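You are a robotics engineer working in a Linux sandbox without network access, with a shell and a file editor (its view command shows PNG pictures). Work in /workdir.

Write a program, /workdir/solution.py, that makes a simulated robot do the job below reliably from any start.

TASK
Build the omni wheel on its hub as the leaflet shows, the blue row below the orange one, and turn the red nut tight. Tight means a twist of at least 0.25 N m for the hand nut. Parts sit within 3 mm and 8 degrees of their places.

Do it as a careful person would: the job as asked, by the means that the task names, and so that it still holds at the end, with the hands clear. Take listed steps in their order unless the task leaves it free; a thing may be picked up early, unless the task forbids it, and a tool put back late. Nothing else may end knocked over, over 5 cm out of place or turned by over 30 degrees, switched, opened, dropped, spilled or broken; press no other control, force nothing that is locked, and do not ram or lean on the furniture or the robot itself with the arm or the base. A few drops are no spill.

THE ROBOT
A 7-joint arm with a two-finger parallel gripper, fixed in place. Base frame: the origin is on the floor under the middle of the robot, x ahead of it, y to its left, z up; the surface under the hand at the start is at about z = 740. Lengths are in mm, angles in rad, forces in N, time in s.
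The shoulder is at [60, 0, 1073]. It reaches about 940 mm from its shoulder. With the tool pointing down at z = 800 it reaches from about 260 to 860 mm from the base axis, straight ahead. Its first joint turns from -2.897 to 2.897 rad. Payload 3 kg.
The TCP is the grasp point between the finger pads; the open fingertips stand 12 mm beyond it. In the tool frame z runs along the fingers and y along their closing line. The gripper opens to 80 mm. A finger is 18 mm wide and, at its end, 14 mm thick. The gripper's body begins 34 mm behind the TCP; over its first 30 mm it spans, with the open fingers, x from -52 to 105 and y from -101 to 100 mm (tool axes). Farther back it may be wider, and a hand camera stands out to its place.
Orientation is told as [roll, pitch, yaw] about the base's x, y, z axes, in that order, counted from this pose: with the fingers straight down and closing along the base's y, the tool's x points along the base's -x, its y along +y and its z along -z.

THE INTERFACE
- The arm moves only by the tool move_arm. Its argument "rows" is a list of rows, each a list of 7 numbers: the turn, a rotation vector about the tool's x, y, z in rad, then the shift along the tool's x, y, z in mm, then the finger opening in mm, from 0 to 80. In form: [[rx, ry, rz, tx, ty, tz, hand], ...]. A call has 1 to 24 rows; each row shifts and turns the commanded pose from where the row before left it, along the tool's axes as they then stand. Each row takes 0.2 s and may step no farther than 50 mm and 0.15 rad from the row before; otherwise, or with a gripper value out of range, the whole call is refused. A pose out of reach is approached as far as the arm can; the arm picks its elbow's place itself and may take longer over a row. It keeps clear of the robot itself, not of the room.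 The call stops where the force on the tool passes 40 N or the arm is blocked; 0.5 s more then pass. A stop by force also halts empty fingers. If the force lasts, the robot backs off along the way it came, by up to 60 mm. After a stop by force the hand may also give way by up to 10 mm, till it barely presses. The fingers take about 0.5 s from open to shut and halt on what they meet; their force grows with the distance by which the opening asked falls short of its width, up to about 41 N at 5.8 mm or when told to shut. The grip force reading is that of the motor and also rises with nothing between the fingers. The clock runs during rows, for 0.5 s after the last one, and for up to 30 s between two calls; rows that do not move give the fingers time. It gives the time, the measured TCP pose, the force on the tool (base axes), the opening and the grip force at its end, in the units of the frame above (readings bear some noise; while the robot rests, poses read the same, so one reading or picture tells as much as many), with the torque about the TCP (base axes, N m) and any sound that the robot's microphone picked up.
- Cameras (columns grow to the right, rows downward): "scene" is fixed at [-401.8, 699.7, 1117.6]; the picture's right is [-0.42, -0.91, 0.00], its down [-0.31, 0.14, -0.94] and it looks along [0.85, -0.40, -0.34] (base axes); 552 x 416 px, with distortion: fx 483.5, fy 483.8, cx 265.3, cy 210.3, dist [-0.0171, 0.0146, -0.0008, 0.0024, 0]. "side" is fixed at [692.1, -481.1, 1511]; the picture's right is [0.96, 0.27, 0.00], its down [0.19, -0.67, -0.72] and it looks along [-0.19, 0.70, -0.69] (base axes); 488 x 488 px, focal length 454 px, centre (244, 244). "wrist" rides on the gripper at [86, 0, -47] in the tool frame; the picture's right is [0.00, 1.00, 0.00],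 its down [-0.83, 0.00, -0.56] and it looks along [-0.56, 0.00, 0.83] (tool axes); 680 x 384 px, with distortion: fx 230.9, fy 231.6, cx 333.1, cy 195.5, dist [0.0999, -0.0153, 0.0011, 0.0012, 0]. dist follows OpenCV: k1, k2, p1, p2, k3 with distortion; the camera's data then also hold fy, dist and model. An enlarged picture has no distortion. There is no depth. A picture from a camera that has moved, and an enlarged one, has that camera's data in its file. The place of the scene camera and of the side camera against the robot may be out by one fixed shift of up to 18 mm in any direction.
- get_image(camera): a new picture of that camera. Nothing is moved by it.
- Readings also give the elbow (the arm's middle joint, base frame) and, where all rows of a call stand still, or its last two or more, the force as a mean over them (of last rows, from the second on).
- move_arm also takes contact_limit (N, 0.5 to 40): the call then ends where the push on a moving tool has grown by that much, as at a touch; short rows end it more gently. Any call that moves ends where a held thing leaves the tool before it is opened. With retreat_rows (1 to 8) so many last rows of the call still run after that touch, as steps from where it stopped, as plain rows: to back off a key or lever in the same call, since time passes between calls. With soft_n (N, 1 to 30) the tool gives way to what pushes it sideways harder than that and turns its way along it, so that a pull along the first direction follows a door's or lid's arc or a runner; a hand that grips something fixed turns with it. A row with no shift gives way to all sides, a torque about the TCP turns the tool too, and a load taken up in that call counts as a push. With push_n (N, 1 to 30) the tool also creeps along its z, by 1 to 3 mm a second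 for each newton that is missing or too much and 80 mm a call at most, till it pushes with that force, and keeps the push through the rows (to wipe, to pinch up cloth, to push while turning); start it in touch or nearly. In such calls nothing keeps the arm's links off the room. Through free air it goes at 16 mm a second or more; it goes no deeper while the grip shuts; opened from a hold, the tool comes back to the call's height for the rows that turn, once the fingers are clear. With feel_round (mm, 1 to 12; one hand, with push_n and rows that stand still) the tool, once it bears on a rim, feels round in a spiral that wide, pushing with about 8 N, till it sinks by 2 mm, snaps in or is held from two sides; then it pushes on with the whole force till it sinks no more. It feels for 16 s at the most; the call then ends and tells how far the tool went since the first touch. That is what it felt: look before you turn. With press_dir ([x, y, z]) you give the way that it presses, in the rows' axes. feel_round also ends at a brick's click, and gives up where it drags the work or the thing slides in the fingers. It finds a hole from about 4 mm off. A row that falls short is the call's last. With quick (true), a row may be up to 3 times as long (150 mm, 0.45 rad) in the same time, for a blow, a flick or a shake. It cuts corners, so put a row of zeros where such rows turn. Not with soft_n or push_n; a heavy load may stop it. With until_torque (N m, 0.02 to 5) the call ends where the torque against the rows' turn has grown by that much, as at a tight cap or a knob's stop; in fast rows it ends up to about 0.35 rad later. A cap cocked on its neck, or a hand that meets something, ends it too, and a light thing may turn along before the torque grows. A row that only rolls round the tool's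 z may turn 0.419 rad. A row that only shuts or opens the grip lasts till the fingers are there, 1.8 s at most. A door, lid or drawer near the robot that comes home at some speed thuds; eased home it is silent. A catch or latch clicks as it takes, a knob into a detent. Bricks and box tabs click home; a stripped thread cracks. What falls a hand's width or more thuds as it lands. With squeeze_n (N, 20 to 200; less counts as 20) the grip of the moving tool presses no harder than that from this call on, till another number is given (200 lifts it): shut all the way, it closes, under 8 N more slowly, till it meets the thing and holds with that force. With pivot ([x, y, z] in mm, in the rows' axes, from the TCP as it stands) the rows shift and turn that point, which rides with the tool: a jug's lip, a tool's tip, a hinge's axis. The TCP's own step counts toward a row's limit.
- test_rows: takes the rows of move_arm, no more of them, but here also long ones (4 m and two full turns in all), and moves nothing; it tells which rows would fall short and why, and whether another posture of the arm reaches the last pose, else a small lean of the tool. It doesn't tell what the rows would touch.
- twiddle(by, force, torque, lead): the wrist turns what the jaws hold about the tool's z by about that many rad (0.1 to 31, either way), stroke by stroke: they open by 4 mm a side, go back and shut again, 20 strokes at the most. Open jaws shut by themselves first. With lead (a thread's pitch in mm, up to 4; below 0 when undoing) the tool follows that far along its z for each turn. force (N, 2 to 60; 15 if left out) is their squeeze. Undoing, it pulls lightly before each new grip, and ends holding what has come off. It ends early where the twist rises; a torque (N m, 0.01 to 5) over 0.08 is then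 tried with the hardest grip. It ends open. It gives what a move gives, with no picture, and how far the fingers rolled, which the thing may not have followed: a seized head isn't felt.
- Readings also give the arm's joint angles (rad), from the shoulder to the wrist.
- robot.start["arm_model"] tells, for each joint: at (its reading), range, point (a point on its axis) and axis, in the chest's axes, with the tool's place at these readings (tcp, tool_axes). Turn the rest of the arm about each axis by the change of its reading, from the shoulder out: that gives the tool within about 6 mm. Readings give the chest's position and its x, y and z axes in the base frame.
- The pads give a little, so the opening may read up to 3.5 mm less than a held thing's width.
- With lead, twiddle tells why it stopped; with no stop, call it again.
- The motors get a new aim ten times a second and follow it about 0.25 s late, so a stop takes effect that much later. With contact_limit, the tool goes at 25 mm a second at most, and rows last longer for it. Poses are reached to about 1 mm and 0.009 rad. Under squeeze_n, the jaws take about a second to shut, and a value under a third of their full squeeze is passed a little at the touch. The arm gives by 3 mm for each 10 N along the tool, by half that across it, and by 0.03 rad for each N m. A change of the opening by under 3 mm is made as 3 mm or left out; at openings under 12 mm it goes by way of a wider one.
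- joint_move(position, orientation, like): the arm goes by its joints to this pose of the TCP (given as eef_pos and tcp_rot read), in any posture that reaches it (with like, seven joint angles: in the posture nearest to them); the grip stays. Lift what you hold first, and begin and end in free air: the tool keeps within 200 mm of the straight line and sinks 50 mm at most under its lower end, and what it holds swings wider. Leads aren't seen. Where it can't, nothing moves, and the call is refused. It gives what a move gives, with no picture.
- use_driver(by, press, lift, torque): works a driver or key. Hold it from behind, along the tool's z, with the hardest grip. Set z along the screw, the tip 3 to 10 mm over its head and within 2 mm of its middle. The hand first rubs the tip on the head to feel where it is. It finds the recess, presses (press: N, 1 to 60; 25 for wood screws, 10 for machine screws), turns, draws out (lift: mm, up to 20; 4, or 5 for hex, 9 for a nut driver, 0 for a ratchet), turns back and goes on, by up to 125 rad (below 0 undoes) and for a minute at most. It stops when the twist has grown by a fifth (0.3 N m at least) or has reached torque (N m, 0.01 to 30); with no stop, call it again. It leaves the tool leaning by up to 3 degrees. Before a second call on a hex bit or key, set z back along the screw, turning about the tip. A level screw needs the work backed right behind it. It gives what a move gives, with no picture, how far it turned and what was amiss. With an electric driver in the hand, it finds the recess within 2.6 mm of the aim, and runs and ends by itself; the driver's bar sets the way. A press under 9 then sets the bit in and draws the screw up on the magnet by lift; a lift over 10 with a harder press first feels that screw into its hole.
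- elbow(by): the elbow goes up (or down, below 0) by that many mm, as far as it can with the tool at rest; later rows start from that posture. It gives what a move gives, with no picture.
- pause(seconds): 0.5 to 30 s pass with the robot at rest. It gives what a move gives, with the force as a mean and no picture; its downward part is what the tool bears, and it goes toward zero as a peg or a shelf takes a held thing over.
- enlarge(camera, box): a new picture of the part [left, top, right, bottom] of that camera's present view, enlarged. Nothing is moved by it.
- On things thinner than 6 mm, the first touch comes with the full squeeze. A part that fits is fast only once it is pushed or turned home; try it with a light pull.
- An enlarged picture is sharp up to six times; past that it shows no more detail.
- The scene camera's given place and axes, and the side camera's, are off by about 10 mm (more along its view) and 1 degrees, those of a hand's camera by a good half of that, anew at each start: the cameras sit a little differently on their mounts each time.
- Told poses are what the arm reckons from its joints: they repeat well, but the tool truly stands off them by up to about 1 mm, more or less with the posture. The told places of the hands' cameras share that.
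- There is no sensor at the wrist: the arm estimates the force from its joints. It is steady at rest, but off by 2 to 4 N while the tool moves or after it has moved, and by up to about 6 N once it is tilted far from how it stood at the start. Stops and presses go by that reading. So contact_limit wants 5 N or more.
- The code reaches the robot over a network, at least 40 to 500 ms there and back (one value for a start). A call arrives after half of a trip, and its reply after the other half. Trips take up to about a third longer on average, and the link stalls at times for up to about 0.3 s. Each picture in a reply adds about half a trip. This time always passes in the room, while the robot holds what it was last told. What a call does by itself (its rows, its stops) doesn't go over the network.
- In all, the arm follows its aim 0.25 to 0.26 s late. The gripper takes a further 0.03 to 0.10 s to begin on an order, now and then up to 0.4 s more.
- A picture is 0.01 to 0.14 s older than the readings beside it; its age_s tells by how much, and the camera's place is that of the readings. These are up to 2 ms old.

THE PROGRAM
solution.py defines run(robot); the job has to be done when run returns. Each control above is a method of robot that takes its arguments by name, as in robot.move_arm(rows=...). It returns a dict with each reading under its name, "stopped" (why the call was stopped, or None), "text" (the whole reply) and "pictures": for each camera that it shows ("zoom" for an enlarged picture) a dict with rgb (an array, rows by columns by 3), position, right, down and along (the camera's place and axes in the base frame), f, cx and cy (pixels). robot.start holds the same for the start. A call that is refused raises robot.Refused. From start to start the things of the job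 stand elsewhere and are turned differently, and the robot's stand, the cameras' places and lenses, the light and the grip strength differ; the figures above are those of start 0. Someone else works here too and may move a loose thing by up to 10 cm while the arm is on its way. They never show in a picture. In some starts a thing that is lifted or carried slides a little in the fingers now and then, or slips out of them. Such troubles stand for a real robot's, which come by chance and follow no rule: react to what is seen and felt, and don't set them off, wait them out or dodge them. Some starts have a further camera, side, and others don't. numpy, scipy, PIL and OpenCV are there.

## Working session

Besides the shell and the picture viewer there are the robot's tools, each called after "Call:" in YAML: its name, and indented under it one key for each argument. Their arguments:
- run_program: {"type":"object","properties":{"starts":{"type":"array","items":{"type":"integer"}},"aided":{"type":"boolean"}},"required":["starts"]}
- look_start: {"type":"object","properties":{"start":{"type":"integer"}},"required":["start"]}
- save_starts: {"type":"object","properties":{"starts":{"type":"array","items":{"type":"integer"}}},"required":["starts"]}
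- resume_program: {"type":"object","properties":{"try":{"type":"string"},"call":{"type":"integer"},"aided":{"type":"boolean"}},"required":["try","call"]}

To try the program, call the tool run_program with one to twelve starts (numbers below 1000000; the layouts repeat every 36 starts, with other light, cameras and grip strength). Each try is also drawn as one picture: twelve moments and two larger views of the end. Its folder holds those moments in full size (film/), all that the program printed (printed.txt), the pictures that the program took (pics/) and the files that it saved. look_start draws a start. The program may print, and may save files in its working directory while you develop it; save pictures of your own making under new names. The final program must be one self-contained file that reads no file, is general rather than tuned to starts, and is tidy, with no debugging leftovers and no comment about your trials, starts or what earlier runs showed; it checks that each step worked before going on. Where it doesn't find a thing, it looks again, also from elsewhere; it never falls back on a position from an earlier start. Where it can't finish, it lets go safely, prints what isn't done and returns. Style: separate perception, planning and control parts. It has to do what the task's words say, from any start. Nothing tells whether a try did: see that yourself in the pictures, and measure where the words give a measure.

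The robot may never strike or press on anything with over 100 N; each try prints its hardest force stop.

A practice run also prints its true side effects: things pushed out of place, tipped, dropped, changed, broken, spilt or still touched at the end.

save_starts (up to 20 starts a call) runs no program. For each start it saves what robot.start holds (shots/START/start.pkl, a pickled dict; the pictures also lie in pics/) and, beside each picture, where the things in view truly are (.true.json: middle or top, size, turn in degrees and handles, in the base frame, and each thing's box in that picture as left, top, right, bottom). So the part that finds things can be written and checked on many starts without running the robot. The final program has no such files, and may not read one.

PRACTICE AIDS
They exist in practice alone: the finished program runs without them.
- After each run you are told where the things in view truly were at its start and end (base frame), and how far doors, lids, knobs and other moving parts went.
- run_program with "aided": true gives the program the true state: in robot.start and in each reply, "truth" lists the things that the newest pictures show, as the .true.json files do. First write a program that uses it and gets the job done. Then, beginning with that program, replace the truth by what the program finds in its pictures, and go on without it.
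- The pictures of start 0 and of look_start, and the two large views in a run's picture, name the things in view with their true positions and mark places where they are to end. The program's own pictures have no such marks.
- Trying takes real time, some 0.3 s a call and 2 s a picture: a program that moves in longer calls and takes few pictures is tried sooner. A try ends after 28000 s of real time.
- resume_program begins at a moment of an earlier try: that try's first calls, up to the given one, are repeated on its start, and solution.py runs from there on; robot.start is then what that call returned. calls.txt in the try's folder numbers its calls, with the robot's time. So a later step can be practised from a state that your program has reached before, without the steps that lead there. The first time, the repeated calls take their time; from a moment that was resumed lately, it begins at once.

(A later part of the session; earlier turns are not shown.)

View /workdir/dev/m.png

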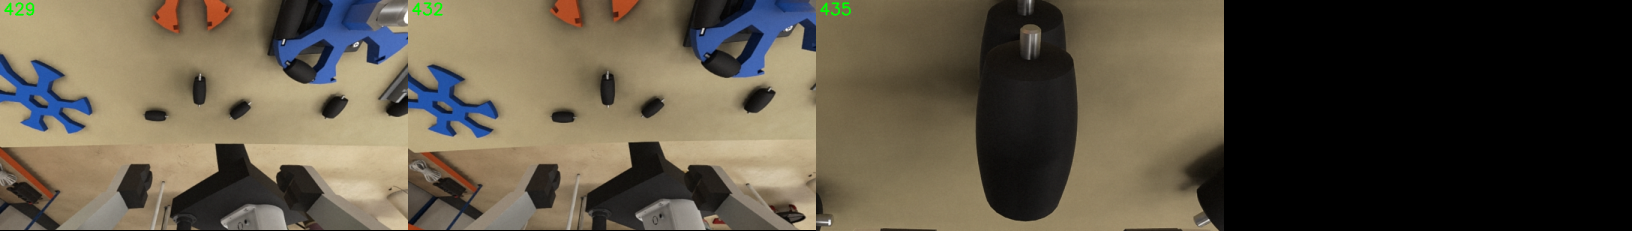

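```bash
cd /workdir && wc -l dev/src/*.py dev/*.py && cat dev/src/1_model.py
```

```text
   315 dev/src/1_model.py
   578 dev/src/2_perception.py
   399 dev/src/3_planning.py
   104 dev/src/4_control.py
   496 dev/src/5_job.py
    30 dev/e1.py
    40 dev/e2.py
    14 dev/e3.py
    48 dev/e4.py
    37 dev/e5.py
     9 dev/e6.py
    33 dev/e7.py
    11 dev/ed.py
    65 dev/fit1.py
    57 dev/fit2.py
    36 dev/fit3.py
    12 dev/mont.py
    13 dev/ortho.py
    15 dev/rect.py
    59 dev/rp.py
    14 dev/show.py
    21 dev/t1.py
    20 dev/t2.py
    27 dev/t3.py
    39 dev/vis0.py
    67 dev/wrap.py
    54 dev/xlib.py
  2613 total
"""Builds the omni wheel on its hub in the leaflet's order and turns the nut tight.

Blue carrier, six rollers, blue cover, orange carrier, six rollers, orange cover, red nut.
The file has five parts: the models of the things, perception, planning, control, and the job.
Lengths are in mm, angles in rad, and poses in the base frame unless said otherwise.
"""
import copy
import functools
import heapq
import itertools
from dataclasses import dataclass, field, replace

import cv2
import numpy as np
from scipy.optimize import least_squares
from scipy.spatial import ConvexHull
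from scipy.spatial.transform import Rotation

# ======================================================================================
# Models: geometry, and the shapes of the things
# ======================================================================================

UP = np.array([0.0, 0.0, 1.0])
FINGERS_DOWN = np.diag([-1.0, 1.0, -1.0])
SECTOR = np.pi / 3
DEG = np.pi / 180

TABLE_GUESS = 740.0
PLATE_RADIUS = 74.8
CORE_WIDTH = 58.8                  # across the flats between a plate's spokes
NECK_RADIUS, NECK_WIDTH = 40.5, 13.5
SLOT_RADIUS, SLOT_SINK = 65.6, 2.7  # a seated roller's axis: from the hub, below the carrier's top
ROLLER_RADIUS = 11.0
FLANGE_HEIGHT = 34.0               # over the table
HEX_LENGTH, SHAFT_LENGTH = 40.5, 63.3  # over the flange
THREAD_PITCH = 1.5
LEAFLET_WIDTH, LEAFLET_HEIGHT = 420.0, 270.0

SHOULDER = np.array([60.0, 0.0, 1073.0])
UPPER_ARM, FOREARM, WRIST_BACK, WRIST_OFFSET = 326.6, 392.8, 207.0, 88.0


def rot(axis, angle):
    """The matrix of a turn about "x", "y" or "z"."""
    i, j = {"x": (1, 2), "y": (2, 0), "z": (0, 1)}[axis]
    matrix = np.eye(3)
    matrix[i, i] = matrix[j, j] = np.cos(angle)
    matrix[j, i], matrix[i, j] = np.sin(angle), -np.sin(angle)
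    return matrix


def from_rotvec(vector):
    return Rotation.from_rotvec(vector).as_matrix()


def to_rotvec(matrix):
    return Rotation.from_matrix(matrix).as_rotvec()


def unit(vectors):
    return vectors / np.maximum(np.linalg.norm(vectors, axis=-1, keepdims=True), 1e-9)


def wrap(angle, period=2 * np.pi):
    return (angle + period / 2) % period - period / 2


def flat_distance(a, b):
    return float(np.hypot(a[0] - b[0], a[1] - b[1]))


class Pose:
    """A place p and axes R (as columns)."""

    def __init__(self, p=(0, 0, 0), R=None):
        self.p = np.array(p, float)
        self.R = np.eye(3) if R is None else np.array(R, float)

    @classmethod
    def level(cls, x, y, z, yaw):
        return cls((x, y, z), rot("z", yaw))

    def __matmul__(self, other):
        return Pose(self.apply(other.p), self.R @ other.R)

    def apply(self, points):
        return np.asarray(points) @ self.R.T + self.p

    def inv(self):
        return Pose(-self.R.T @ self.p, self.R.T)

    def raised(self, height):
        return Pose(self.p + height * UP, self.R)

    def along(self, x=0.0, y=0.0, z=0.0):
        return self @ Pose((x, y, z))

    def turned(self, axis, angle):
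        return Pose(self.p, self.R @ rot(axis, angle))

    @property
    def yaw(self):
        return float(np.arctan2(self.R[1, 0], self.R[0, 0]))

    @property
    def tilt(self):
        return float(np.arccos(min(1.0, abs(self.R[2, 2]))))


def regular(count, radius, phase=0.0):
    angles = phase + np.arange(count) * 2 * np.pi / count
    return np.c_[np.cos(angles), np.sin(angles)] * np.reshape(radius, (-1, 1))


def hexagon(across_flats, phase=0.0):
    """A hexagon with a flat that faces the angle phase."""
    return regular(6, across_flats / np.sqrt(3), phase + SECTOR / 2)


def rectangle(half_x, half_y, y=0.0):
    return np.array([[1, -1], [1, 1], [-1, 1], [-1, -1]]) * [half_x, half_y] + [0.0, y]


def at_height(outline, z):
    return np.c_[outline, np.full(len(outline), z)]


def extrude(outline, bottom, top):
    return np.vstack([at_height(outline, bottom), at_height(outline, top)])


def turn_outline(outline, angle):
    return outline @ rot("z", angle)[:2, :2].T


def spoke_from_half(half):
    """Completes a spoke's outline by mirroring it about the spoke's axis, 30 degrees from x."""
    mirrored = turn_outline(np.array(half) * [1, -1], SECTOR)
    return np.vstack([half, mirrored[::-1]])


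def finger_boxes(opening):
    """The fingers' tips and roots as pairs of opposite corners, in the tool's frame."""
    boxes = []
    for side in (1, -1):
        for inner, outer, half, back, front in ((0, 14, 9, -10, 12), (2, 26, 10.5, -34, -10)):
            ys = sorted(side * (opening / 2 + y) for y in (inner, outer))
            boxes.append((np.array([-half, ys[0], back]), np.array([half, ys[1], front])))
    return boxes


class Solid:
    """A convex body, as the planes that bound it."""

    def __init__(self, corners, planes=None):
        self.corners = corners
        if planes is None:
            planes = np.unique(ConvexHull(corners).equations.round(4), axis=0)
        self.planes = planes
        self.low, self.high = corners.min(0), corners.max(0)

    def placed(self, pose):
        normals = self.planes[:, :3] @ pose.R.T
        return Solid(pose.apply(self.corners), np.c_[normals, self.planes[:, 3] - normals @ pose.p])

    def distance(self, points):
        """The least distance of the points from the body, below 0 inside; never too large."""
        return float((points @ self.planes[:, :3].T + self.planes[:, 3]).max(1).min())


class Prism:
    """A thing with a flat top and upright sides, its origin in the middle of its underside.

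    rings are the top's outlines, holes running clockwise; shade names the picture channel
    in which the top is brighter than what lies beside it.
    """

    def __init__(self, rings, height, shade, solids, period, wall=None, spacing=4.0):
        self.rings, self.height, self.shade, self.period = rings, height, shade, period
        self.solids = [Solid(corners) for corners in solids]
        self.wall = wall or height
        self.rest = 0.0
        self.radius = max(np.linalg.norm(ring, axis=1).max() for ring in rings)
        points, tangents = [], []
        for ring in rings:
            for a, b in zip(ring, np.roll(ring, -1, 0)):
                count = max(1, int(round(np.linalg.norm(b - a) / spacing)))
                points += [a + (b - a) * (i + 0.5) / count for i in range(count)]
                tangents += [unit(b - a)] * count
        self.points = at_height(np.array(points), height)
        self.tangents = at_height(np.array(tangents), 0.0)
        self.outward = np.cross(self.tangents, UP)
        self.cloud = np.vstack([self.points, self.points * [1, 1, 0]])

    def contour(self, eye):
        """Edge points, tangents, outward normals, and how wide the side below each shows."""
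        facing = (unit(eye - self.points) * self.outward).sum(1)
        return self.points, self.tangents, self.outward, self.wall * np.maximum(facing, 0)


class Barrel:
    """A roller, its origin in its middle and its axle along x."""

    shade, period, rest, height, radius = "dark", np.pi, ROLLER_RADIUS, 0.0, 25.0

    def __init__(self):
        stations = np.linspace(-19, 19, 15)
        radii = 11.0 - 2.5 * (stations / 19) ** 2
        self.skin = self._revolve(stations, radii, 60)
        self.rings = [np.vstack([np.c_[stations, -radii], np.c_[stations, radii][::-1]])]
        body = self._revolve(stations[::7], radii[::7] + [1.3, 0.5, 1.3], 8)
        axle = self._revolve([-25, 25], [2, 2], 4)
        self.solids = [Solid(body), Solid(axle)]
        self.cloud = np.vstack([self._revolve(stations, radii, 12), axle])

    @staticmethod
    def _revolve(stations, radii, count):
        return np.vstack([np.c_[np.full(count, s), regular(count, r)]
                          for s, r in zip(stations, radii)])

    def contour(self, eye, count=90):
        """The outline as it is seen from eye; see Prism.contour."""
        sight = unit(-eye)
        right = unit(np.cross(sight, [0.1, 0.99, 0.1] if abs(sight[1]) < 0.8 else UP))
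        rays = self.skin - eye
        flat = np.c_[rays @ right, rays @ np.cross(sight, right)] / (rays @ sight)[:, None]
        order = cv2.convexHull((flat * 1000).astype(np.float32), returnPoints=False).ravel()
        order = np.r_[order, order[0]]
        run = np.r_[0, np.cumsum(np.linalg.norm(np.diff(flat[order], axis=0), axis=1))]
        marks = (np.arange(count) + 0.5) * run[-1] / count
        piece = np.searchsorted(run, marks) - 1
        a, b = self.skin[order[piece]], self.skin[order[piece + 1]]
        points = a + (b - a) * ((marks - run[piece]) / np.diff(run)[piece])[:, None]
        outward = unit(np.cross(b - a, points - eye))
        outward *= np.sign((outward * points).sum(1, keepdims=True))
        return points, unit(b - a), outward, np.zeros(count)


class HeldBarrel(Barrel):
    """A roller in the fingers, where the bright end of its pin shows against the barrel."""

    def contour(self, eye, count=90):
        ring = np.c_[np.zeros(24), regular(24, 1.0)]
        pin = 2.0 * ring + [24.8 * np.sign(eye[0]), 0, 0], np.cross(ring, [1, 0, 0]), -ring, np.zeros(24)
        return tuple(np.concatenate(pair) for pair in zip(super().contour(eye, count), pin))


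def plate(colour, slotted):
    """A carrier or cover. Its x axis runs through a gap; hole_phase is where its hole has a flat."""
    side = [(29.4, 9.25), (47.8, 20.0)]
    slot = [(63.1, 20.0), (63.1, 26.0), (68.1, 26.0), (68.1, 20.0)]
    rim = [(72.0, 20.0), (70.4, 26.0), (64.85, 37.3)]
    spoke = spoke_from_half(side + slot * slotted + rim)
    height, hole_phase = (13.6 if slotted else 8.6), (0.0 if colour == "blue" else SECTOR / 2)
    pieces = [hexagon(CORE_WIDTH)] + [turn_outline(spoke_from_half(half), k * SECTOR)
                                      for half in (side, side[1:] + rim) for k in range(6)]
    rings = [np.vstack([turn_outline(spoke, k * SECTOR) for k in range(6)]),
             hexagon(24.5, hole_phase)[::-1]]
    shape = Prism(rings, height, colour, [extrude(p, 0, height) for p in pieces], SECTOR)
    shape.hole_phase = hole_phase
    return shape


ROLLER, HELD_ROLLER = Barrel(), HeldBarrel()
CARRIER = {colour: plate(colour, True) for colour in ("blue", "orange")}
COVER = {colour: plate(colour, False) for colour in ("blue", "orange")}
NUT = Prism([regular(48, 20.6 + 0.7 * np.cos(np.arange(48) * np.pi / 2)), regular(32, 10.3)[::-1]],
            16.0, "red", [extrude(regular(12, 21.4), 0, 16)], np.pi / 6)
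HUB = Prism([hexagon(44.5)], 0.0, "bright",
            [extrude(hexagon(24.2), 0, HEX_LENGTH + 5), extrude(regular(10, 10.3), 0, SHAFT_LENGTH),
             extrude(regular(12, 33.0), -FLANGE_HEIGHT, 0)], SECTOR, wall=0.1, spacing=2.0)
HUB_BASE = Prism([rectangle(44.5, 59.5)], 6.0, "dark", [extrude(rectangle(45, 60), 0, 6.5)], np.pi)
RAILS = [rectangle(96, 2, y) for y in (-90, -45, -22.5, 22.5, 45, 90)]
RACK = Prism(RAILS, 21.5, "bright", [extrude(rail, 0, 21.5) for rail in RAILS]
             + [extrude(rectangle(96, 96), 0, 4)], np.pi, wall=17.0, spacing=8.0)


@dataclass(eq=False)
class Thing:
    """Something that was seen: its shape, its pose and how well the two fit the picture."""
    shape: object
    pose: Pose
    quality: float = 0.0
    view: object = None

    def solids(self):
        return [solid.placed(self.pose) for solid in self.shape.solids]

    def cloud(self):
        return self.pose.apply(self.shape.cloud)

    def become(self, other):
        vars(self).update(vars(other))

    @property
    def range(self):
        """From how far it was seen."""
        return float(np.linalg.norm(self.pose.p - self.view.eye))


def solids_of(things):
    return [solid for thing in things if thing is not None for solid in thing.solids()]


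@dataclass
class Scene:
    """All that is known of the bench."""
    table: float = TABLE_GUESS
    leaflet: Solid = None
    rack: Thing = None
    base: Thing = None
    hub: Thing = None
    loose: list = field(default_factory=list)
    mounted: list = field(default_factory=list)
    landmarks: list = field(default_factory=list)   # points known to lie on the table
```

```bash
cd /workdir && cat dev/src/2_perception.py
```

```text
# ======================================================================================
# Perception: from the wrist camera's pictures to the poses of things
# ======================================================================================

def ramp(values, zero, one):
    return np.clip((values - zero) / (one - zero), 0, 1)


def sample(image, pixels):
    pixels = np.clip(pixels, -1e4, 1e4).astype(np.float32)
    flat = pixels.reshape(pixels.shape[0], -1, 2)
    values = cv2.remap(image, flat[..., 0], flat[..., 1], cv2.INTER_LINEAR,
                       borderMode=cv2.BORDER_REPLICATE)
    return values.reshape(pixels.shape[:-1] + image.shape[2:])


def told_frame(picture):
    axes = np.array([picture["right"], picture["down"], picture["along"]], float).T
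    return Pose(picture["position"], Rotation.from_matrix(axes).as_matrix())


def project(lens, points):
    """Pixels of points in the camera's frame; points outside its view land outside the picture."""
    x, y = np.moveaxis(points[..., :2] / np.maximum(points[..., 2:], 1e-3), -1, 0)
    k1, k2, p1, p2 = lens.get("dist", np.zeros(4))[:4]
    r2 = np.minimum(x * x + y * y, 4.0)
    gain = 1 + k1 * r2 + k2 * r2 * r2
    x, y = np.clip(x, -20, 20), np.clip(y, -20, 20)
    u = x * gain + 2 * p1 * x * y + p2 * (r2 + 2 * x * x)
    v = y * gain + p1 * (r2 + 2 * y * y) + 2 * p2 * x * y
    return np.stack([u * lens["f"] + lens["cx"], v * lens.get("fy", lens["f"]) + lens["cy"]], -1)


class Camera:
    """The wrist camera: its lens, its told mount, the error of that, and the table's colour."""

    def __init__(self, picture, tool):
        self.lens = picture
        self.told_mount = tool.inv() @ told_frame(picture)
        self.error = Pose()
        self.table_colour = np.median(picture["rgb"].reshape(-1, 3), 0)

    @property
    def mount(self):
        return self.told_mount @ self.error

    def box_around(self, tool, points):
        """The part of the picture that shows the points, or None if it shows too little of them."""
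        height, width = self.lens["rgb"].shape[:2]
        pixels = project(self.lens, (tool @ self.mount).inv().apply(points))
        low = np.maximum(pixels.min(0), 0)
        high = np.minimum(pixels.max(0), [width, height])
        return None if (high - low).min() < 16 else [int(v) for v in (*low, *high)]


class View:
    """One picture with its geometry, and its colours as multiples of the table's colour."""

    def __init__(self, camera, picture, opening):
        self.camera, self.picture, self.opening = camera, picture, opening
        self.told = told_frame(picture)
        self.tool = self.told @ camera.told_mount.inv()
        self.refresh()

    def refresh(self):
        """Takes over the camera's present calibration."""
        self.frame = self.told @ self.camera.error
        self.eye = self.frame.p
        self.colour = (self.picture["rgb"] / self.camera.table_colour).astype(np.float32)
        self._channels = {}
        self.clear = np.ones(self.colour.shape[:2], np.float32)
        self.clear[[0, 1, -2, -1]] = self.clear[:, [0, 1, -2, -1]] = 0
        for low, high in finger_boxes(self.opening):
            corners = np.array(list(itertools.product(*zip(low - 1.0, high + 1.0))))
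            self.blank(self.clear, self.tool.apply(corners))

    def project(self, points):
        return project(self.picture, self.frame.inv().apply(points))

    def rays(self, pixels):
        lens = self.picture
        matrix = np.array([[lens["f"], 0, lens["cx"]], [0, lens.get("fy", lens["f"]), lens["cy"]],
                           [0, 0, 1]], float)
        flat = cv2.undistortPoints(np.array(pixels, float)[:, None], matrix,
                                   np.array(lens.get("dist", np.zeros(5)), float))
        return unit(at_height(flat[:, 0], 1.0) @ self.frame.R.T)

    def blank(self, mask, corners):
        """Zeroes the mask where the convex body with these corners shows."""
        steps = np.linspace(0, 1, 7)[:, None, None, None]
        points = (corners[:, None] * steps + corners * (1 - steps)).reshape(-1, 3)
        points = self.frame.inv().apply(points)
        points = points[points[:, 2] > 0.15 * np.linalg.norm(points, axis=1)]
        if len(points) > 2:
            hull = cv2.convexHull(project(self.picture, points).round().astype(np.int32))
            cv2.fillConvexPoly(mask, hull, 0)

    def without(self, solids):
        """The same view with these bodies masked out."""
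        view = copy.copy(self)
        view.clear = self.clear.copy()
        for solid in solids:
            self.blank(view.clear, solid.corners)
        return view

    def shows(self, points):
        return sample(self.clear, self.project(points)) > 0.99

    def channel(self, shade, blur):
        if (shade, blur) not in self._channels:
            r, g, b = np.moveaxis(self.colour, -1, 0)
            image = {"blue": lambda: (b - r) / 1.5, "orange": lambda: r - (g + b) / 2,
                     "red": lambda: r - g, "bright": lambda: (r + g + b) / 4,
                     "dark": lambda: -np.sqrt((r + g + b) / 1.5)}[shade]()
            self._channels[shade, blur] = cv2.GaussianBlur(image, (0, 0), blur)
        return self._channels[shade, blur]


# ---- Exact poses: a shape's outline is laid on the edges in the pictures ----

def trace(shape, pose, view):
    """The outline's points, pixels, normals in the picture and pixel motion per mm along these."""
    local, tangents, outward, side = shape.contour(pose.inv().apply(view.eye))
    points = pose.apply(local)
    pixels = view.project(points)
    jacobian = np.stack([view.project(points + 0.01 * e) - pixels for e in np.eye(3)], -1) / 0.01
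    run = np.einsum("nij,nj->ni", jacobian, tangents @ pose.R.T)
    normals = unit(run[:, ::-1] * [1, -1])
    slope = np.einsum("ni,nij->nj", normals, jacobian)
    sign = np.sign((slope * (outward @ pose.R.T)).sum(1, keepdims=True))
    keep = (sample(view.clear, pixels) > 0.99) & (sign[:, 0] != 0)
    return local[keep], pixels[keep], (normals * sign)[keep], (slope * sign)[keep], side[keep]


def edge_strength(view, shade, pixels, normals, width):
    """By how much the channel falls across the pixels, along the normals."""
    width = 2 ** (round(2 * np.log2(max(width, 1.0))) / 2)
    image = view.channel(shade, width / 1.5)
    return sample(image, pixels - width * normals) - sample(image, pixels + width * normals)


@dataclass
class Matches:
    """Outline points (shape's frame), each with the plane of sight in which its edge was seen."""
    points: np.ndarray
    normals: np.ndarray
    offsets: np.ndarray
    sought: int
    pixel: float

    def misses(self, pose):
        return (pose.apply(self.points) * self.normals).sum(1) - self.offsets


def match_edges(shape, pose, view, reach):
    """Seeks the edge for each outline point, up to reach mm to either side."""
    local, pixels, normals, slope, side = trace(shape, pose, view)
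    scale = np.linalg.norm(slope, axis=1)
    pixel = 1 / np.median(scale) if len(scale) else 1.0
    reach = max(reach, 2.5 * pixel)
    keep = (side < 0.8 * pixel) | (side > 1.2 * reach)    # else the side's foot could be mistaken
    if keep.sum() < 8:
        return Matches(np.zeros((0, 3)), np.zeros((0, 3)), np.zeros(0), 0, pixel)
    local, pixels, normals, slope, scale = (a[keep] for a in (local, pixels, normals, slope, scale))
    steps = np.linspace(-1, 1, 25)
    track = pixels[:, None] + steps[:, None] * reach / pixel * normals[:, None]
    strength = edge_strength(view, shape.shade, track, normals[:, None], reach / pixel / 4)
    best = 1 + np.argmax((strength * (1 - 0.4 * steps ** 2))[:, 1:-1], 1)
    rows = np.arange(len(best))
    before, peak, after = (strength[rows, best + i] for i in (-1, 0, 1))
    fine = np.clip(0.5 * (before - after) / np.minimum(before - 2 * peak + after, -1e-9), -1, 1)
    shift = (steps[best] + fine / 12) * reach / pixel / scale
    found = (peak > 0.04) & (peak > 1.25 * strength.min(1)) & (np.abs(fine) < 1)
    found &= sample(view.clear, track[rows, best]) > 0.99
    planes = unit(slope)
    offsets = (pose.apply(local) * planes).sum(1) + shift
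    return Matches(local[found], planes[found], offsets[found], len(best), pixel)


def fit_pose(shape, guess, views, spread, reaches=(2.5, 1.2, 0.6), start=None):
    """Fits the shape to the views. spread: how far the pose may be from guess, in guess's axes."""
    pose, prior = start or guess, np.kron(np.eye(2), guess.R.T) / np.reshape(spread, (6, 1))
    for reach in reaches:
        matches = [match_edges(shape, pose, view, reach) for view in views]
        for _ in range(5):
            normal = prior.T @ prior
            pull = normal @ np.r_[pose.p - guess.p, to_rotvec(pose.R @ guess.R.T)]
            for match in matches:
                miss = match.misses(pose)
                weight = 1 / (1 + (miss / max(reach / 2.5, match.pixel)) ** 2) ** 2
                weight *= 40 / max(match.sought, 40) / max(0.08, 0.4 * match.pixel) ** 2
                rows = np.c_[match.normals, np.cross(match.points @ pose.R.T, match.normals)]
                normal = normal + rows.T @ (rows * weight[:, None])
                pull = pull + rows.T @ (miss * weight)
            step = -np.linalg.solve(normal, pull)
            pose = Pose(pose.p + step[:3], from_rotvec(step[3:]) @ pose.R)
    quality = min((np.abs(m.misses(pose)) < max(0.45, 0.8 * m.pixel)).sum() / max(m.sought, 20)
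                  for m in matches)
    return Thing(shape, pose, float(quality), views[-1])


def search_pose(shape, guess, view, spans, step):
    """The pose, on a grid of shifts and turns up to spans (guess's axes), with the best contrast."""
    local, _, normals, slope, _ = trace(shape, guess, view)
    if len(local) < 8:
        return guess
    thin = max(1, len(local) // 70)
    local, normals = local[::thin], normals[::thin]
    sizes = np.r_[[step] * 3, [step / shape.radius] * 3]
    counts = np.ceil(np.array(spans) / sizes).astype(int)
    grid = np.array(list(itertools.product(*(range(-n, n + 1) for n in counts)))) * sizes
    turns = from_rotvec(grid[:, 3:])
    pixels = view.project(guess.apply(np.einsum("kij,nj->kni", turns, local) + grid[:, None, :3]))
    width = 0.8 * step * np.median(np.linalg.norm(slope, axis=1))
    strength = np.clip(edge_strength(view, shape.shade, pixels, normals, width), -0.1, 0.45)
    best = np.argmax((strength * sample(view.clear, pixels)).mean(1))
    return guess @ Pose(grid[best, :3], turns[best])


def on_table(shift=10.0, lift=0.5, turn=0.3):
    """The spread of a thing that lies flat."""
    return shift, shift, lift, 0.002, 0.002, turn


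ANY_ROLLER_POSE = 10.0, 10.0, 5.0, 0.01, 0.15, 0.3


def upright(roller_pose, up=UP):
    """The same roller, rolled about its axle until its z axis is nearest to up."""
    axle = roller_pose.R[:, 0]
    side = unit(np.cross(up, axle))
    return Pose(roller_pose.p, np.c_[axle, side, np.cross(axle, side)])


def has_slots(thing):
    """Whether a plate is darker where a carrier has its slots than on the top beside them."""
    def brightness(spot):
        points = thing.pose.apply(at_height(np.vstack(
            [turn_outline(np.array([spot, (spot[0], -spot[1])]), k * SECTOR) for k in range(6)]),
            thing.shape.height))
        values = sample(thing.view.channel("bright", 0.7), thing.view.project(points))
        return np.where(thing.view.shows(points), values, np.nan)

    ratios = brightness((65.6, 23.5)) / brightness((63.5, 30.0))
    ratios = ratios[np.isfinite(ratios)]
    return len(ratios) > 0 and np.median(np.abs(np.log(ratios))) > 0.13


def calibrate(camera, sightings, table):
    """Sets the camera's error so that the sightings agree on one plate on the table. Gives that."""
    sets = []
    for thing in sightings:
        match = match_edges(thing.shape, thing.pose, thing.view, 0.6)
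        good = np.abs(match.misses(thing.pose)) < max(0.45, match.pixel)
        sets.append((thing.view.told, match.points[good], match.normals[good] @ thing.view.frame.R))

    def unpack(x):
        axes = rot("z", x[9]) @ from_rotvec([*x[10:], 0])
        return Pose(x[:3], from_rotvec(x[3:6])), Pose(x[6:9], axes)

    def misses(x):
        error, pose = unpack(x)
        seen = [(((told @ error).inv() @ pose).apply(points) * normals).sum(1)
                * np.sqrt(10 / len(points)) / 0.3 for told, points, normals in sets]
        priors = [x[:3] / 10, x[3:6] / 0.02, x[10:] / 0.002, (x[8:9] - table) / 0.02]
        return np.concatenate(seen + priors)

    first = sightings[0]
    start = np.r_[np.zeros(6), first.pose.p, first.pose.yaw, 0, 0]
    camera.error, pose = unpack(least_squares(misses, start, x_scale="jac").x)
    for thing in sightings:
        thing.view.refresh()
        thing.become(fit_pose(thing.shape, pose, [thing.view], (3, 3, 3, 0.02, 0.02, 0.05)))
    return Thing(first.shape, pose, view=first.view)


def sight_plate(closeups):
    """Exact sightings of one plate by an uncalibrated camera, from pairs of rough plate and view."""
    colour, spread = closeups[0][0].shape.shade, (15, 15, 15, 0.02, 0.02, 0.2)
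    fits = {CARRIER[colour]: [], COVER[colour]: []}
    for (rough, view), shape in itertools.product(closeups, fits):
        turns = np.round((closeups[0][0].pose.yaw - rough.pose.yaw) / SECTOR)
        guess = rough.pose.turned("z", turns * SECTOR)
        start = search_pose(shape, guess, view, (18, 18, 18, 0, 0, 0.08), 3.0)
        fits[shape].append(fit_pose(shape, guess, [view], spread, (4, 2.5, 1.2, 0.6), start))
    slotted = np.mean([has_slots(thing) for thing in fits[CARRIER[colour]]]) > 0.5
    return [thing for thing in fits[(CARRIER if slotted else COVER)[colour]] if thing.quality > 0.5]


def table_colour(views, plates):
    """The median colour of the table round the plates."""
    colours = []
    for view, thing in itertools.product(views, plates):
        ring = thing.pose.apply(at_height(regular(40, PLATE_RADIUS + 30), 0.0))
        colours += list(sample(view.picture["rgb"], view.project(ring))[view.shows(ring)])
    return np.median(colours, 0)


# ---- Rough places: outlines are matched to a map of colours, drawn as from above ----

def evidence(view, what):
    """How much each pixel looks like the material, from 0 to 1."""
    r, g, b = np.moveaxis(cv2.GaussianBlur(view.colour, (0, 0), 0.8) + 0.02, -1, 0)
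    cold, warm = (b - r) / (b + r), (r - g) / (r + g)
    if what == "blue":
        return ramp(cold, 0.28, 0.42) * ramp((b - g) / (b + g), 0.16, 0.26)
    if what == "orange":
        return ramp(warm, 0.12, 0.22) * ramp(b / g, 1.05, 0.85)
    if what == "red":
        return ramp(warm, 0.25, 0.38) * ramp(b / g, 0.7, 0.9)
    if what == "black":
        return ramp(np.maximum(np.maximum(r, g), b), 0.52, 0.26)
    neutral = ramp(cold, 0.36, 0.28) * ramp(warm, -0.16, -0.1)
    if what == "charcoal":
        return ramp((r + g + b) / 3, 0.68, 0.5) * ramp(cold, -0.02, 0.04) * neutral
    return ramp(cold, 0.05, 0.11) * neutral * ramp(g, 0.3, 0.45)    # light grey


def match_outline(view, scene, what, rings, z, period, least, cell=2.0, band=8.0):
    """Level poses, best first, at which the outline is filled with the material and rimmed by none."""
    radius = np.linalg.norm(rings[0], axis=1).max()
    span = np.arange(-1.6, 1.6, cell / (view.eye[2] - z)) * (view.eye[2] - z)
    points = np.dstack([*np.meshgrid(span + view.eye[0], span + view.eye[1]),
                        np.full((len(span),) * 2, z)])
    pixels = view.project(points)
    clear = view.clear.copy()
    if scene.leaflet is not None:
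        view.blank(clear, scene.leaflet.corners)
    valid = sample(clear, pixels) * (np.linalg.norm(points - view.eye, axis=2) < 2 * (view.eye[2] - z))
    rows, columns = np.flatnonzero(valid.any(1)), np.flatnonzero(valid.any(0))
    if len(rows) < 5 or len(columns) < 5:
        return []
    crop = np.s_[rows[0]:rows[-1] + 1, columns[0]:columns[-1] + 1]
    points, valid = points[crop], valid[crop].astype(np.float32)
    image = sample(evidence(view, what), pixels[crop])
    filled, empty = image * valid, (1 - image) * valid + 0.5 * (1 - valid)
    half = int((radius + band) / cell) + 3
    angles = np.linspace(0, period, max(1, int(period * radius / cell / 2.5)), endpoint=False)
    scores = []
    for angle in angles:
        inside = np.zeros((2 * half + 1,) * 2, np.uint8)
        cv2.fillPoly(inside, [np.int32((turn_outline(ring, angle) / cell + half) * 16)
                              for ring in rings], 1, shift=4)
        away = cv2.distanceTransform(1 - inside, cv2.DIST_L2, 3) * cell
        rim = ((away > 1.2 * cell) & (away <= band + cell)).astype(np.float32)
        core = cv2.erode(inside, np.ones((3, 3), np.uint8)).astype(np.float32)
        scores.append(cv2.filter2D(filled, -1, core / core.sum(), borderType=cv2.BORDER_CONSTANT)
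                      * cv2.filter2D(empty, -1, rim / rim.sum(), borderType=cv2.BORDER_CONSTANT))
    score, turn = np.max(scores, 0), np.argmax(scores, 0)
    found = []
    while score.max() > least and len(found) < 25:
        spot = np.unravel_index(np.argmax(score), score.shape)
        found.append((float(score[spot]), Pose(points[spot], rot("z", angles[turn[spot]]))))
        score[np.linalg.norm(points - points[spot], axis=2) < 0.85 * radius] = 0
    return found


def distinct(things, distance):
    """The best of each group of things that lie within distance of each other."""
    kept = []
    for thing in sorted(things, key=lambda thing: -thing.quality):
        if all(flat_distance(thing.pose.p, other.pose.p) > distance for other in kept):
            kept.append(thing)
    return kept


def standing(pose, z):
    return Pose([*pose.p[:2], z], pose.R)


def is_on_bench(thing, scene):
    """Whether the table, or the rack or the hub's base on it, shows round the thing."""
    if any(fixture is not None and flat_distance(thing.pose.p, fixture.pose.p) < fixture.shape.radius
           for fixture in (scene.rack, scene.base)):
        return True
    ring = thing.pose.p + at_height(regular(36, thing.shape.radius + 15), -thing.shape.rest)
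    colours = sample(thing.view.colour, thing.view.project(ring)) + 0.02
    table = (np.ptp(np.log(colours), axis=1) < 0.16) & (colours.mean(1) > 0.4)
    return table.mean() > 0.3 and 150 < flat_distance(thing.pose.p, SHOULDER) < 1050


def spot_plates(view, scene, colour):
    """The plates of one colour that lie on the table, roughly, and all taken for covers."""
    shape = COVER[colour]
    return [Thing(shape, standing(pose, scene.table), score, view)
            for score, pose in match_outline(view, scene, colour, shape.rings, scene.table + 9,
                                             SECTOR, 0.45, cell=3.0, band=14.0)]


def identify_plate(rough):
    """The plate exactly, as a carrier or a cover."""
    view, colour = rough.view, rough.shape.shade
    fits = [locate(Thing(kind[colour], rough.pose), [view], 7.0) for kind in (CARRIER, COVER)]
    return fits[0] if has_slots(fits[0]) else fits[1]


def spot_nuts(view, scene):
    return [locate(Thing(NUT, standing(pose, scene.table)), [view], 6.0)
            for _, pose in match_outline(view, scene, "red", NUT.rings[:1], scene.table + 12, 0.1, 0.5)]


def spot_rollers(view, scene, height=ROLLER_RADIUS + 1):
    found = []
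    for _, pose in match_outline(view, scene, "black", ROLLER.rings, scene.table + height, np.pi,
                                 0.3, band=6.0):
        fits = [fit_pose(ROLLER, pose, [view], (10, 10, 2, 0.01, 0.05, 0.5), (4, 2.5, 1.5, 0.8),
                         start=pose.turned("z", turn)) for turn in (0, -0.5, 0.5)]
        best = max(fits, key=lambda thing: thing.quality)
        if abs(best.pose.p[2] - pose.p[2] - 4) < 14:
            found.append(Thing(ROLLER, upright(best.pose), best.quality, view))
    return distinct(found, 15)


def locate(thing, views, span=0.0):
    """The thing's exact pose. It is taken to lie flat unless the views show that it doesn't."""
    shape, guess = thing.shape, thing.pose
    if shape is ROLLER:
        found = fit_pose(ROLLER, guess, views, ANY_ROLLER_POSE)
        return Thing(ROLLER, upright(found.pose), found.quality, found.view)
    start = guess
    if span:
        start = search_pose(shape, guess, views[0], (span, span, 0, 0, 0, span / shape.radius), 1.5)
    found = fit_pose(shape, guess, views, on_table(lift=0.5 * len(views)), start=start)
    if found.quality < 0.6:
        tilted = fit_pose(shape, guess, views, (10, 10, 8, 0.1, 0.1, 0.3), (5, 3, 2, 1, 0.6), start)
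        found = tilted if tilted.quality > found.quality + 0.2 else found
    return found


def facing(view, scene, point):
    """The view without those parts of the wheel that may hide, or be taken for, a thing at point."""
    if scene.hub is None:
        return view
    above = [thing for thing in scene.mounted if thing.shape is ROLLER
             or thing.pose.p[2] > point[2]]
    hub = scene.hub.solids()
    return view.without(solids_of(above) + (hub if point[2] < scene.hub.pose.p[2] else hub[:2]))


def update_scene(scene, view, farthest=400.0):
    """Enters the loose things that the view shows, and strikes out those that are gone."""
    low = facing(view, scene, scene.table * UP)
    seen = spot_rollers(low, scene) + spot_nuts(low, scene)
    seen += [identify_plate(rough) for colour in COVER for rough in spot_plates(low, scene, colour)
             if rough.range < farthest]
    seen = [thing for thing in seen if thing.range < farthest and thing.quality > 0.55
            and is_on_bench(thing, scene)]
    for known in list(scene.loose):
        twins = [thing for thing in seen if thing.shape.shade == known.shape.shade
                 and flat_distance(thing.pose.p, known.pose.p) < max(16, 0.6 * known.shape.radius)]
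        seen = [thing for thing in seen if thing not in twins]
        distance, open_view = np.linalg.norm(known.pose.p - view.eye), facing(view, scene, known.pose.p)
        if twins and (distance < 300 or distance < known.range):
            known.become(twins[0])
        elif not twins and distance < 330 and open_view.shows(known.cloud()).mean() > 0.6:
            again = locate(known, [open_view])
            if again.quality < 0.45 or np.linalg.norm(again.pose.p - known.pose.p) > 12:
                scene.loose.remove(known)
            else:
                known.become(again)
    scene.loose += seen


def locate_near_seat(seat, view):
    """The roller that lies in the seat, or else on or beside it."""
    found = locate(Thing(ROLLER, seat), [view])
    if is_seated(found, seat):
        return found
    starts = [seat.along(x, y, z).turned("y", tilt) for y in (0, 6, -6) for x, z, tilt in
              ((0, 5, 0), (3, 7, -0.25), (-3, 7, 0.25))]
    return max([found] + [locate(Thing(ROLLER, start), [view]) for start in starts],
               key=lambda thing: thing.quality)


def is_seated(found, seat):
    off = seat.inv() @ found.pose
    return found.quality > 0.4 and np.linalg.norm(off.p) < 2.5 and abs(off.R[0, 0]) > np.cos(4.5 * DEG)


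def locate_held(held, view):
    """Where the thing in the fingers is now, in the tool's frame."""
    guess = view.tool @ held.pose
    if held.shape is ROLLER:
        starts = [guess.along(x=x, z=z) for x, z in ((0, 0), (0, -3), (-3, 0), (3, 0), (0, -6))]
        fits = [fit_pose(HELD_ROLLER, guess, [view], (3, 0.5, 3, 0.01, 0.06, 0.01),
                         (1.5, 0.8, 0.4, 0.25), start) for start in starts]
    else:
        start = search_pose(held.shape, guess, view, (4, 4, 4, 0, 0, 0), 1.0)
        fits = [fit_pose(held.shape, guess, [view], (3, 3, 3, 0.05, 0.05, 0.05), reaches, begin)
                for begin, reaches in ((guess, (1.5, 0.8, 0.5)), (start, (4, 3, 2, 1.2, 0.8, 0.5)))]
    best = max(fits, key=lambda thing: thing.quality)
    return Thing(held.shape, view.tool.inv() @ best.pose, best.quality, view)


# ---- The fixtures: the hub in its base, the rack and the leaflet ----

def spot_base(views, scene):
    rings = HUB_BASE.rings + [regular(12, 26.0)]
    found = [Thing(HUB_BASE, standing(pose, scene.table), score, view) for view in views
             for score, pose in match_outline(view, scene, "charcoal", rings, scene.table + 6, np.pi,
                                              0.55, cell=3.0, band=15.0)]
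    return max(found, key=lambda thing: thing.quality, default=None)


def locate_hub(base, views):
    """The hub, by the hexagon of its flange."""
    guess = base.pose.raised(FLANGE_HEIGHT)
    start = search_pose(HUB, guess, views[0], (5, 5, 0, 0, 0, SECTOR / 2), 1.0)
    views = [view.without(Thing(HUB, start).solids()[:2]) for view in views]
    return fit_pose(HUB, guess, views, on_table(lift=1.0, turn=1.0), (1.5, 0.8, 0.5), start)


def spot_rack(views, scene):
    found = [(score, view, standing(pose, scene.table)) for view in views
             for score, pose in match_outline(view, scene, "grey", [rectangle(97, 97)], scene.table + 8,
                                              np.pi / 2, 0.45, cell=4.0, band=25.0)]
    if not found:
        return None
    _, view, pose = max(found, key=lambda entry: entry[0])
    return max((locate_rack(pose.turned("z", turn), [view], 10.0) for turn in (0, np.pi / 2)),
               key=lambda thing: thing.quality)


def locate_rack(guess, views, span):
    start = search_pose(RACK, guess, views[0], (0, span, 0, 0, 0, span / 100), 1.5)
    return fit_pose(RACK, guess, views, on_table(4.0, 0.5, 0.1), (1.5, 1.0), start)


def print_points(views, table, leeway):
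    """Points above the table, found as marks that look the same in two of the views."""
    sift, features, points = cv2.SIFT_create(contrastThreshold=0.02), [], []
    for view in views:
        grey = cv2.resize(cv2.cvtColor(view.picture["rgb"], cv2.COLOR_RGB2GRAY), None, fx=2, fy=2,
                          interpolation=cv2.INTER_CUBIC)
        marks, codes = sift.detectAndCompute(grey, cv2.resize(np.uint8(view.clear), None, fx=2, fy=2))
        if len(marks) > 1:
            features.append((view.eye, view.rays([np.array(m.pt) / 2 - 0.25 for m in marks]), codes))
    for (eye_a, rays_a, codes_a), (eye_b, rays_b, codes_b) in itertools.combinations(features, 2):
        for best, second in cv2.BFMatcher().knnMatch(codes_a, codes_b, k=2):
            a, b = rays_a[best.queryIdx], rays_b[best.trainIdx]
            if best.distance < 0.8 * second.distance and a @ b < 0.985:
                s, t = np.linalg.lstsq(np.c_[a, -b], eye_b - eye_a, rcond=None)[0]
                if min(s, t) > 150 and np.linalg.norm(eye_a + s * a - eye_b - t * b) < leeway:
                    points.append((eye_a + s * a + eye_b + t * b) / 2)
    return np.array([p for p in points if table + 25 < p[2] < table + 300]).reshape(-1, 3)


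def find_leaflet(views, table, leeway):
    """The leaning leaflet with the room behind it; leeway is how far the views may disagree."""
    points = print_points(views, table, leeway)
    if len(points) < 12:
        return None
    triples = points[np.random.default_rng(0).integers(len(points), size=(1500, 3))]
    normals = unit(np.cross(triples[:, 1] - triples[:, 0], triples[:, 2] - triples[:, 0]))
    near = np.abs(normals @ points.T - (normals * triples[:, 0]).sum(1)[:, None]) < leeway
    near &= np.abs(np.abs(normals[:, 2:]) - 0.5) < 0.25
    board = points[near[np.argmax(near.sum(1))]]
    if len(board) < 12:
        return None
    middle = board.mean(0)
    normal = np.linalg.svd(board - middle, full_matrices=False)[2][2]
    across = unit(np.cross(UP, normal))
    slope = np.cross(normal, across)
    slope /= slope[2]
    foot = middle - slope * (middle[2] - table)
    marks = np.arange(-LEAFLET_WIDTH, LEAFLET_WIDTH, 4.0)
    band = foot + marks[:, None, None] * across + np.arange(15, 120, 10)[:, None] * slope
    white = np.zeros(len(marks))
    for view in views:
        r, _, b = np.moveaxis(sample(view.colour, view.project(band)) + 0.02, -1, 0)
        white += ((2 * ramp((b - r) / (b + r), 0.04, 0.1) - 1) * view.shows(band)).mean(1)
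    count = int(LEAFLET_WIDTH / 4)
    left = marks[np.argmax(np.convolve(white, np.ones(count), "valid"))]
    profile = [foot, foot + slope * LEAFLET_HEIGHT, foot + slope * LEAFLET_HEIGHT * [1.1, 1.1, 0]]
    return Solid(np.array([corner + end * across for corner in profile
                           for end in (left - 2 * leeway, left + LEAFLET_WIDTH + 2 * leeway)]))
```

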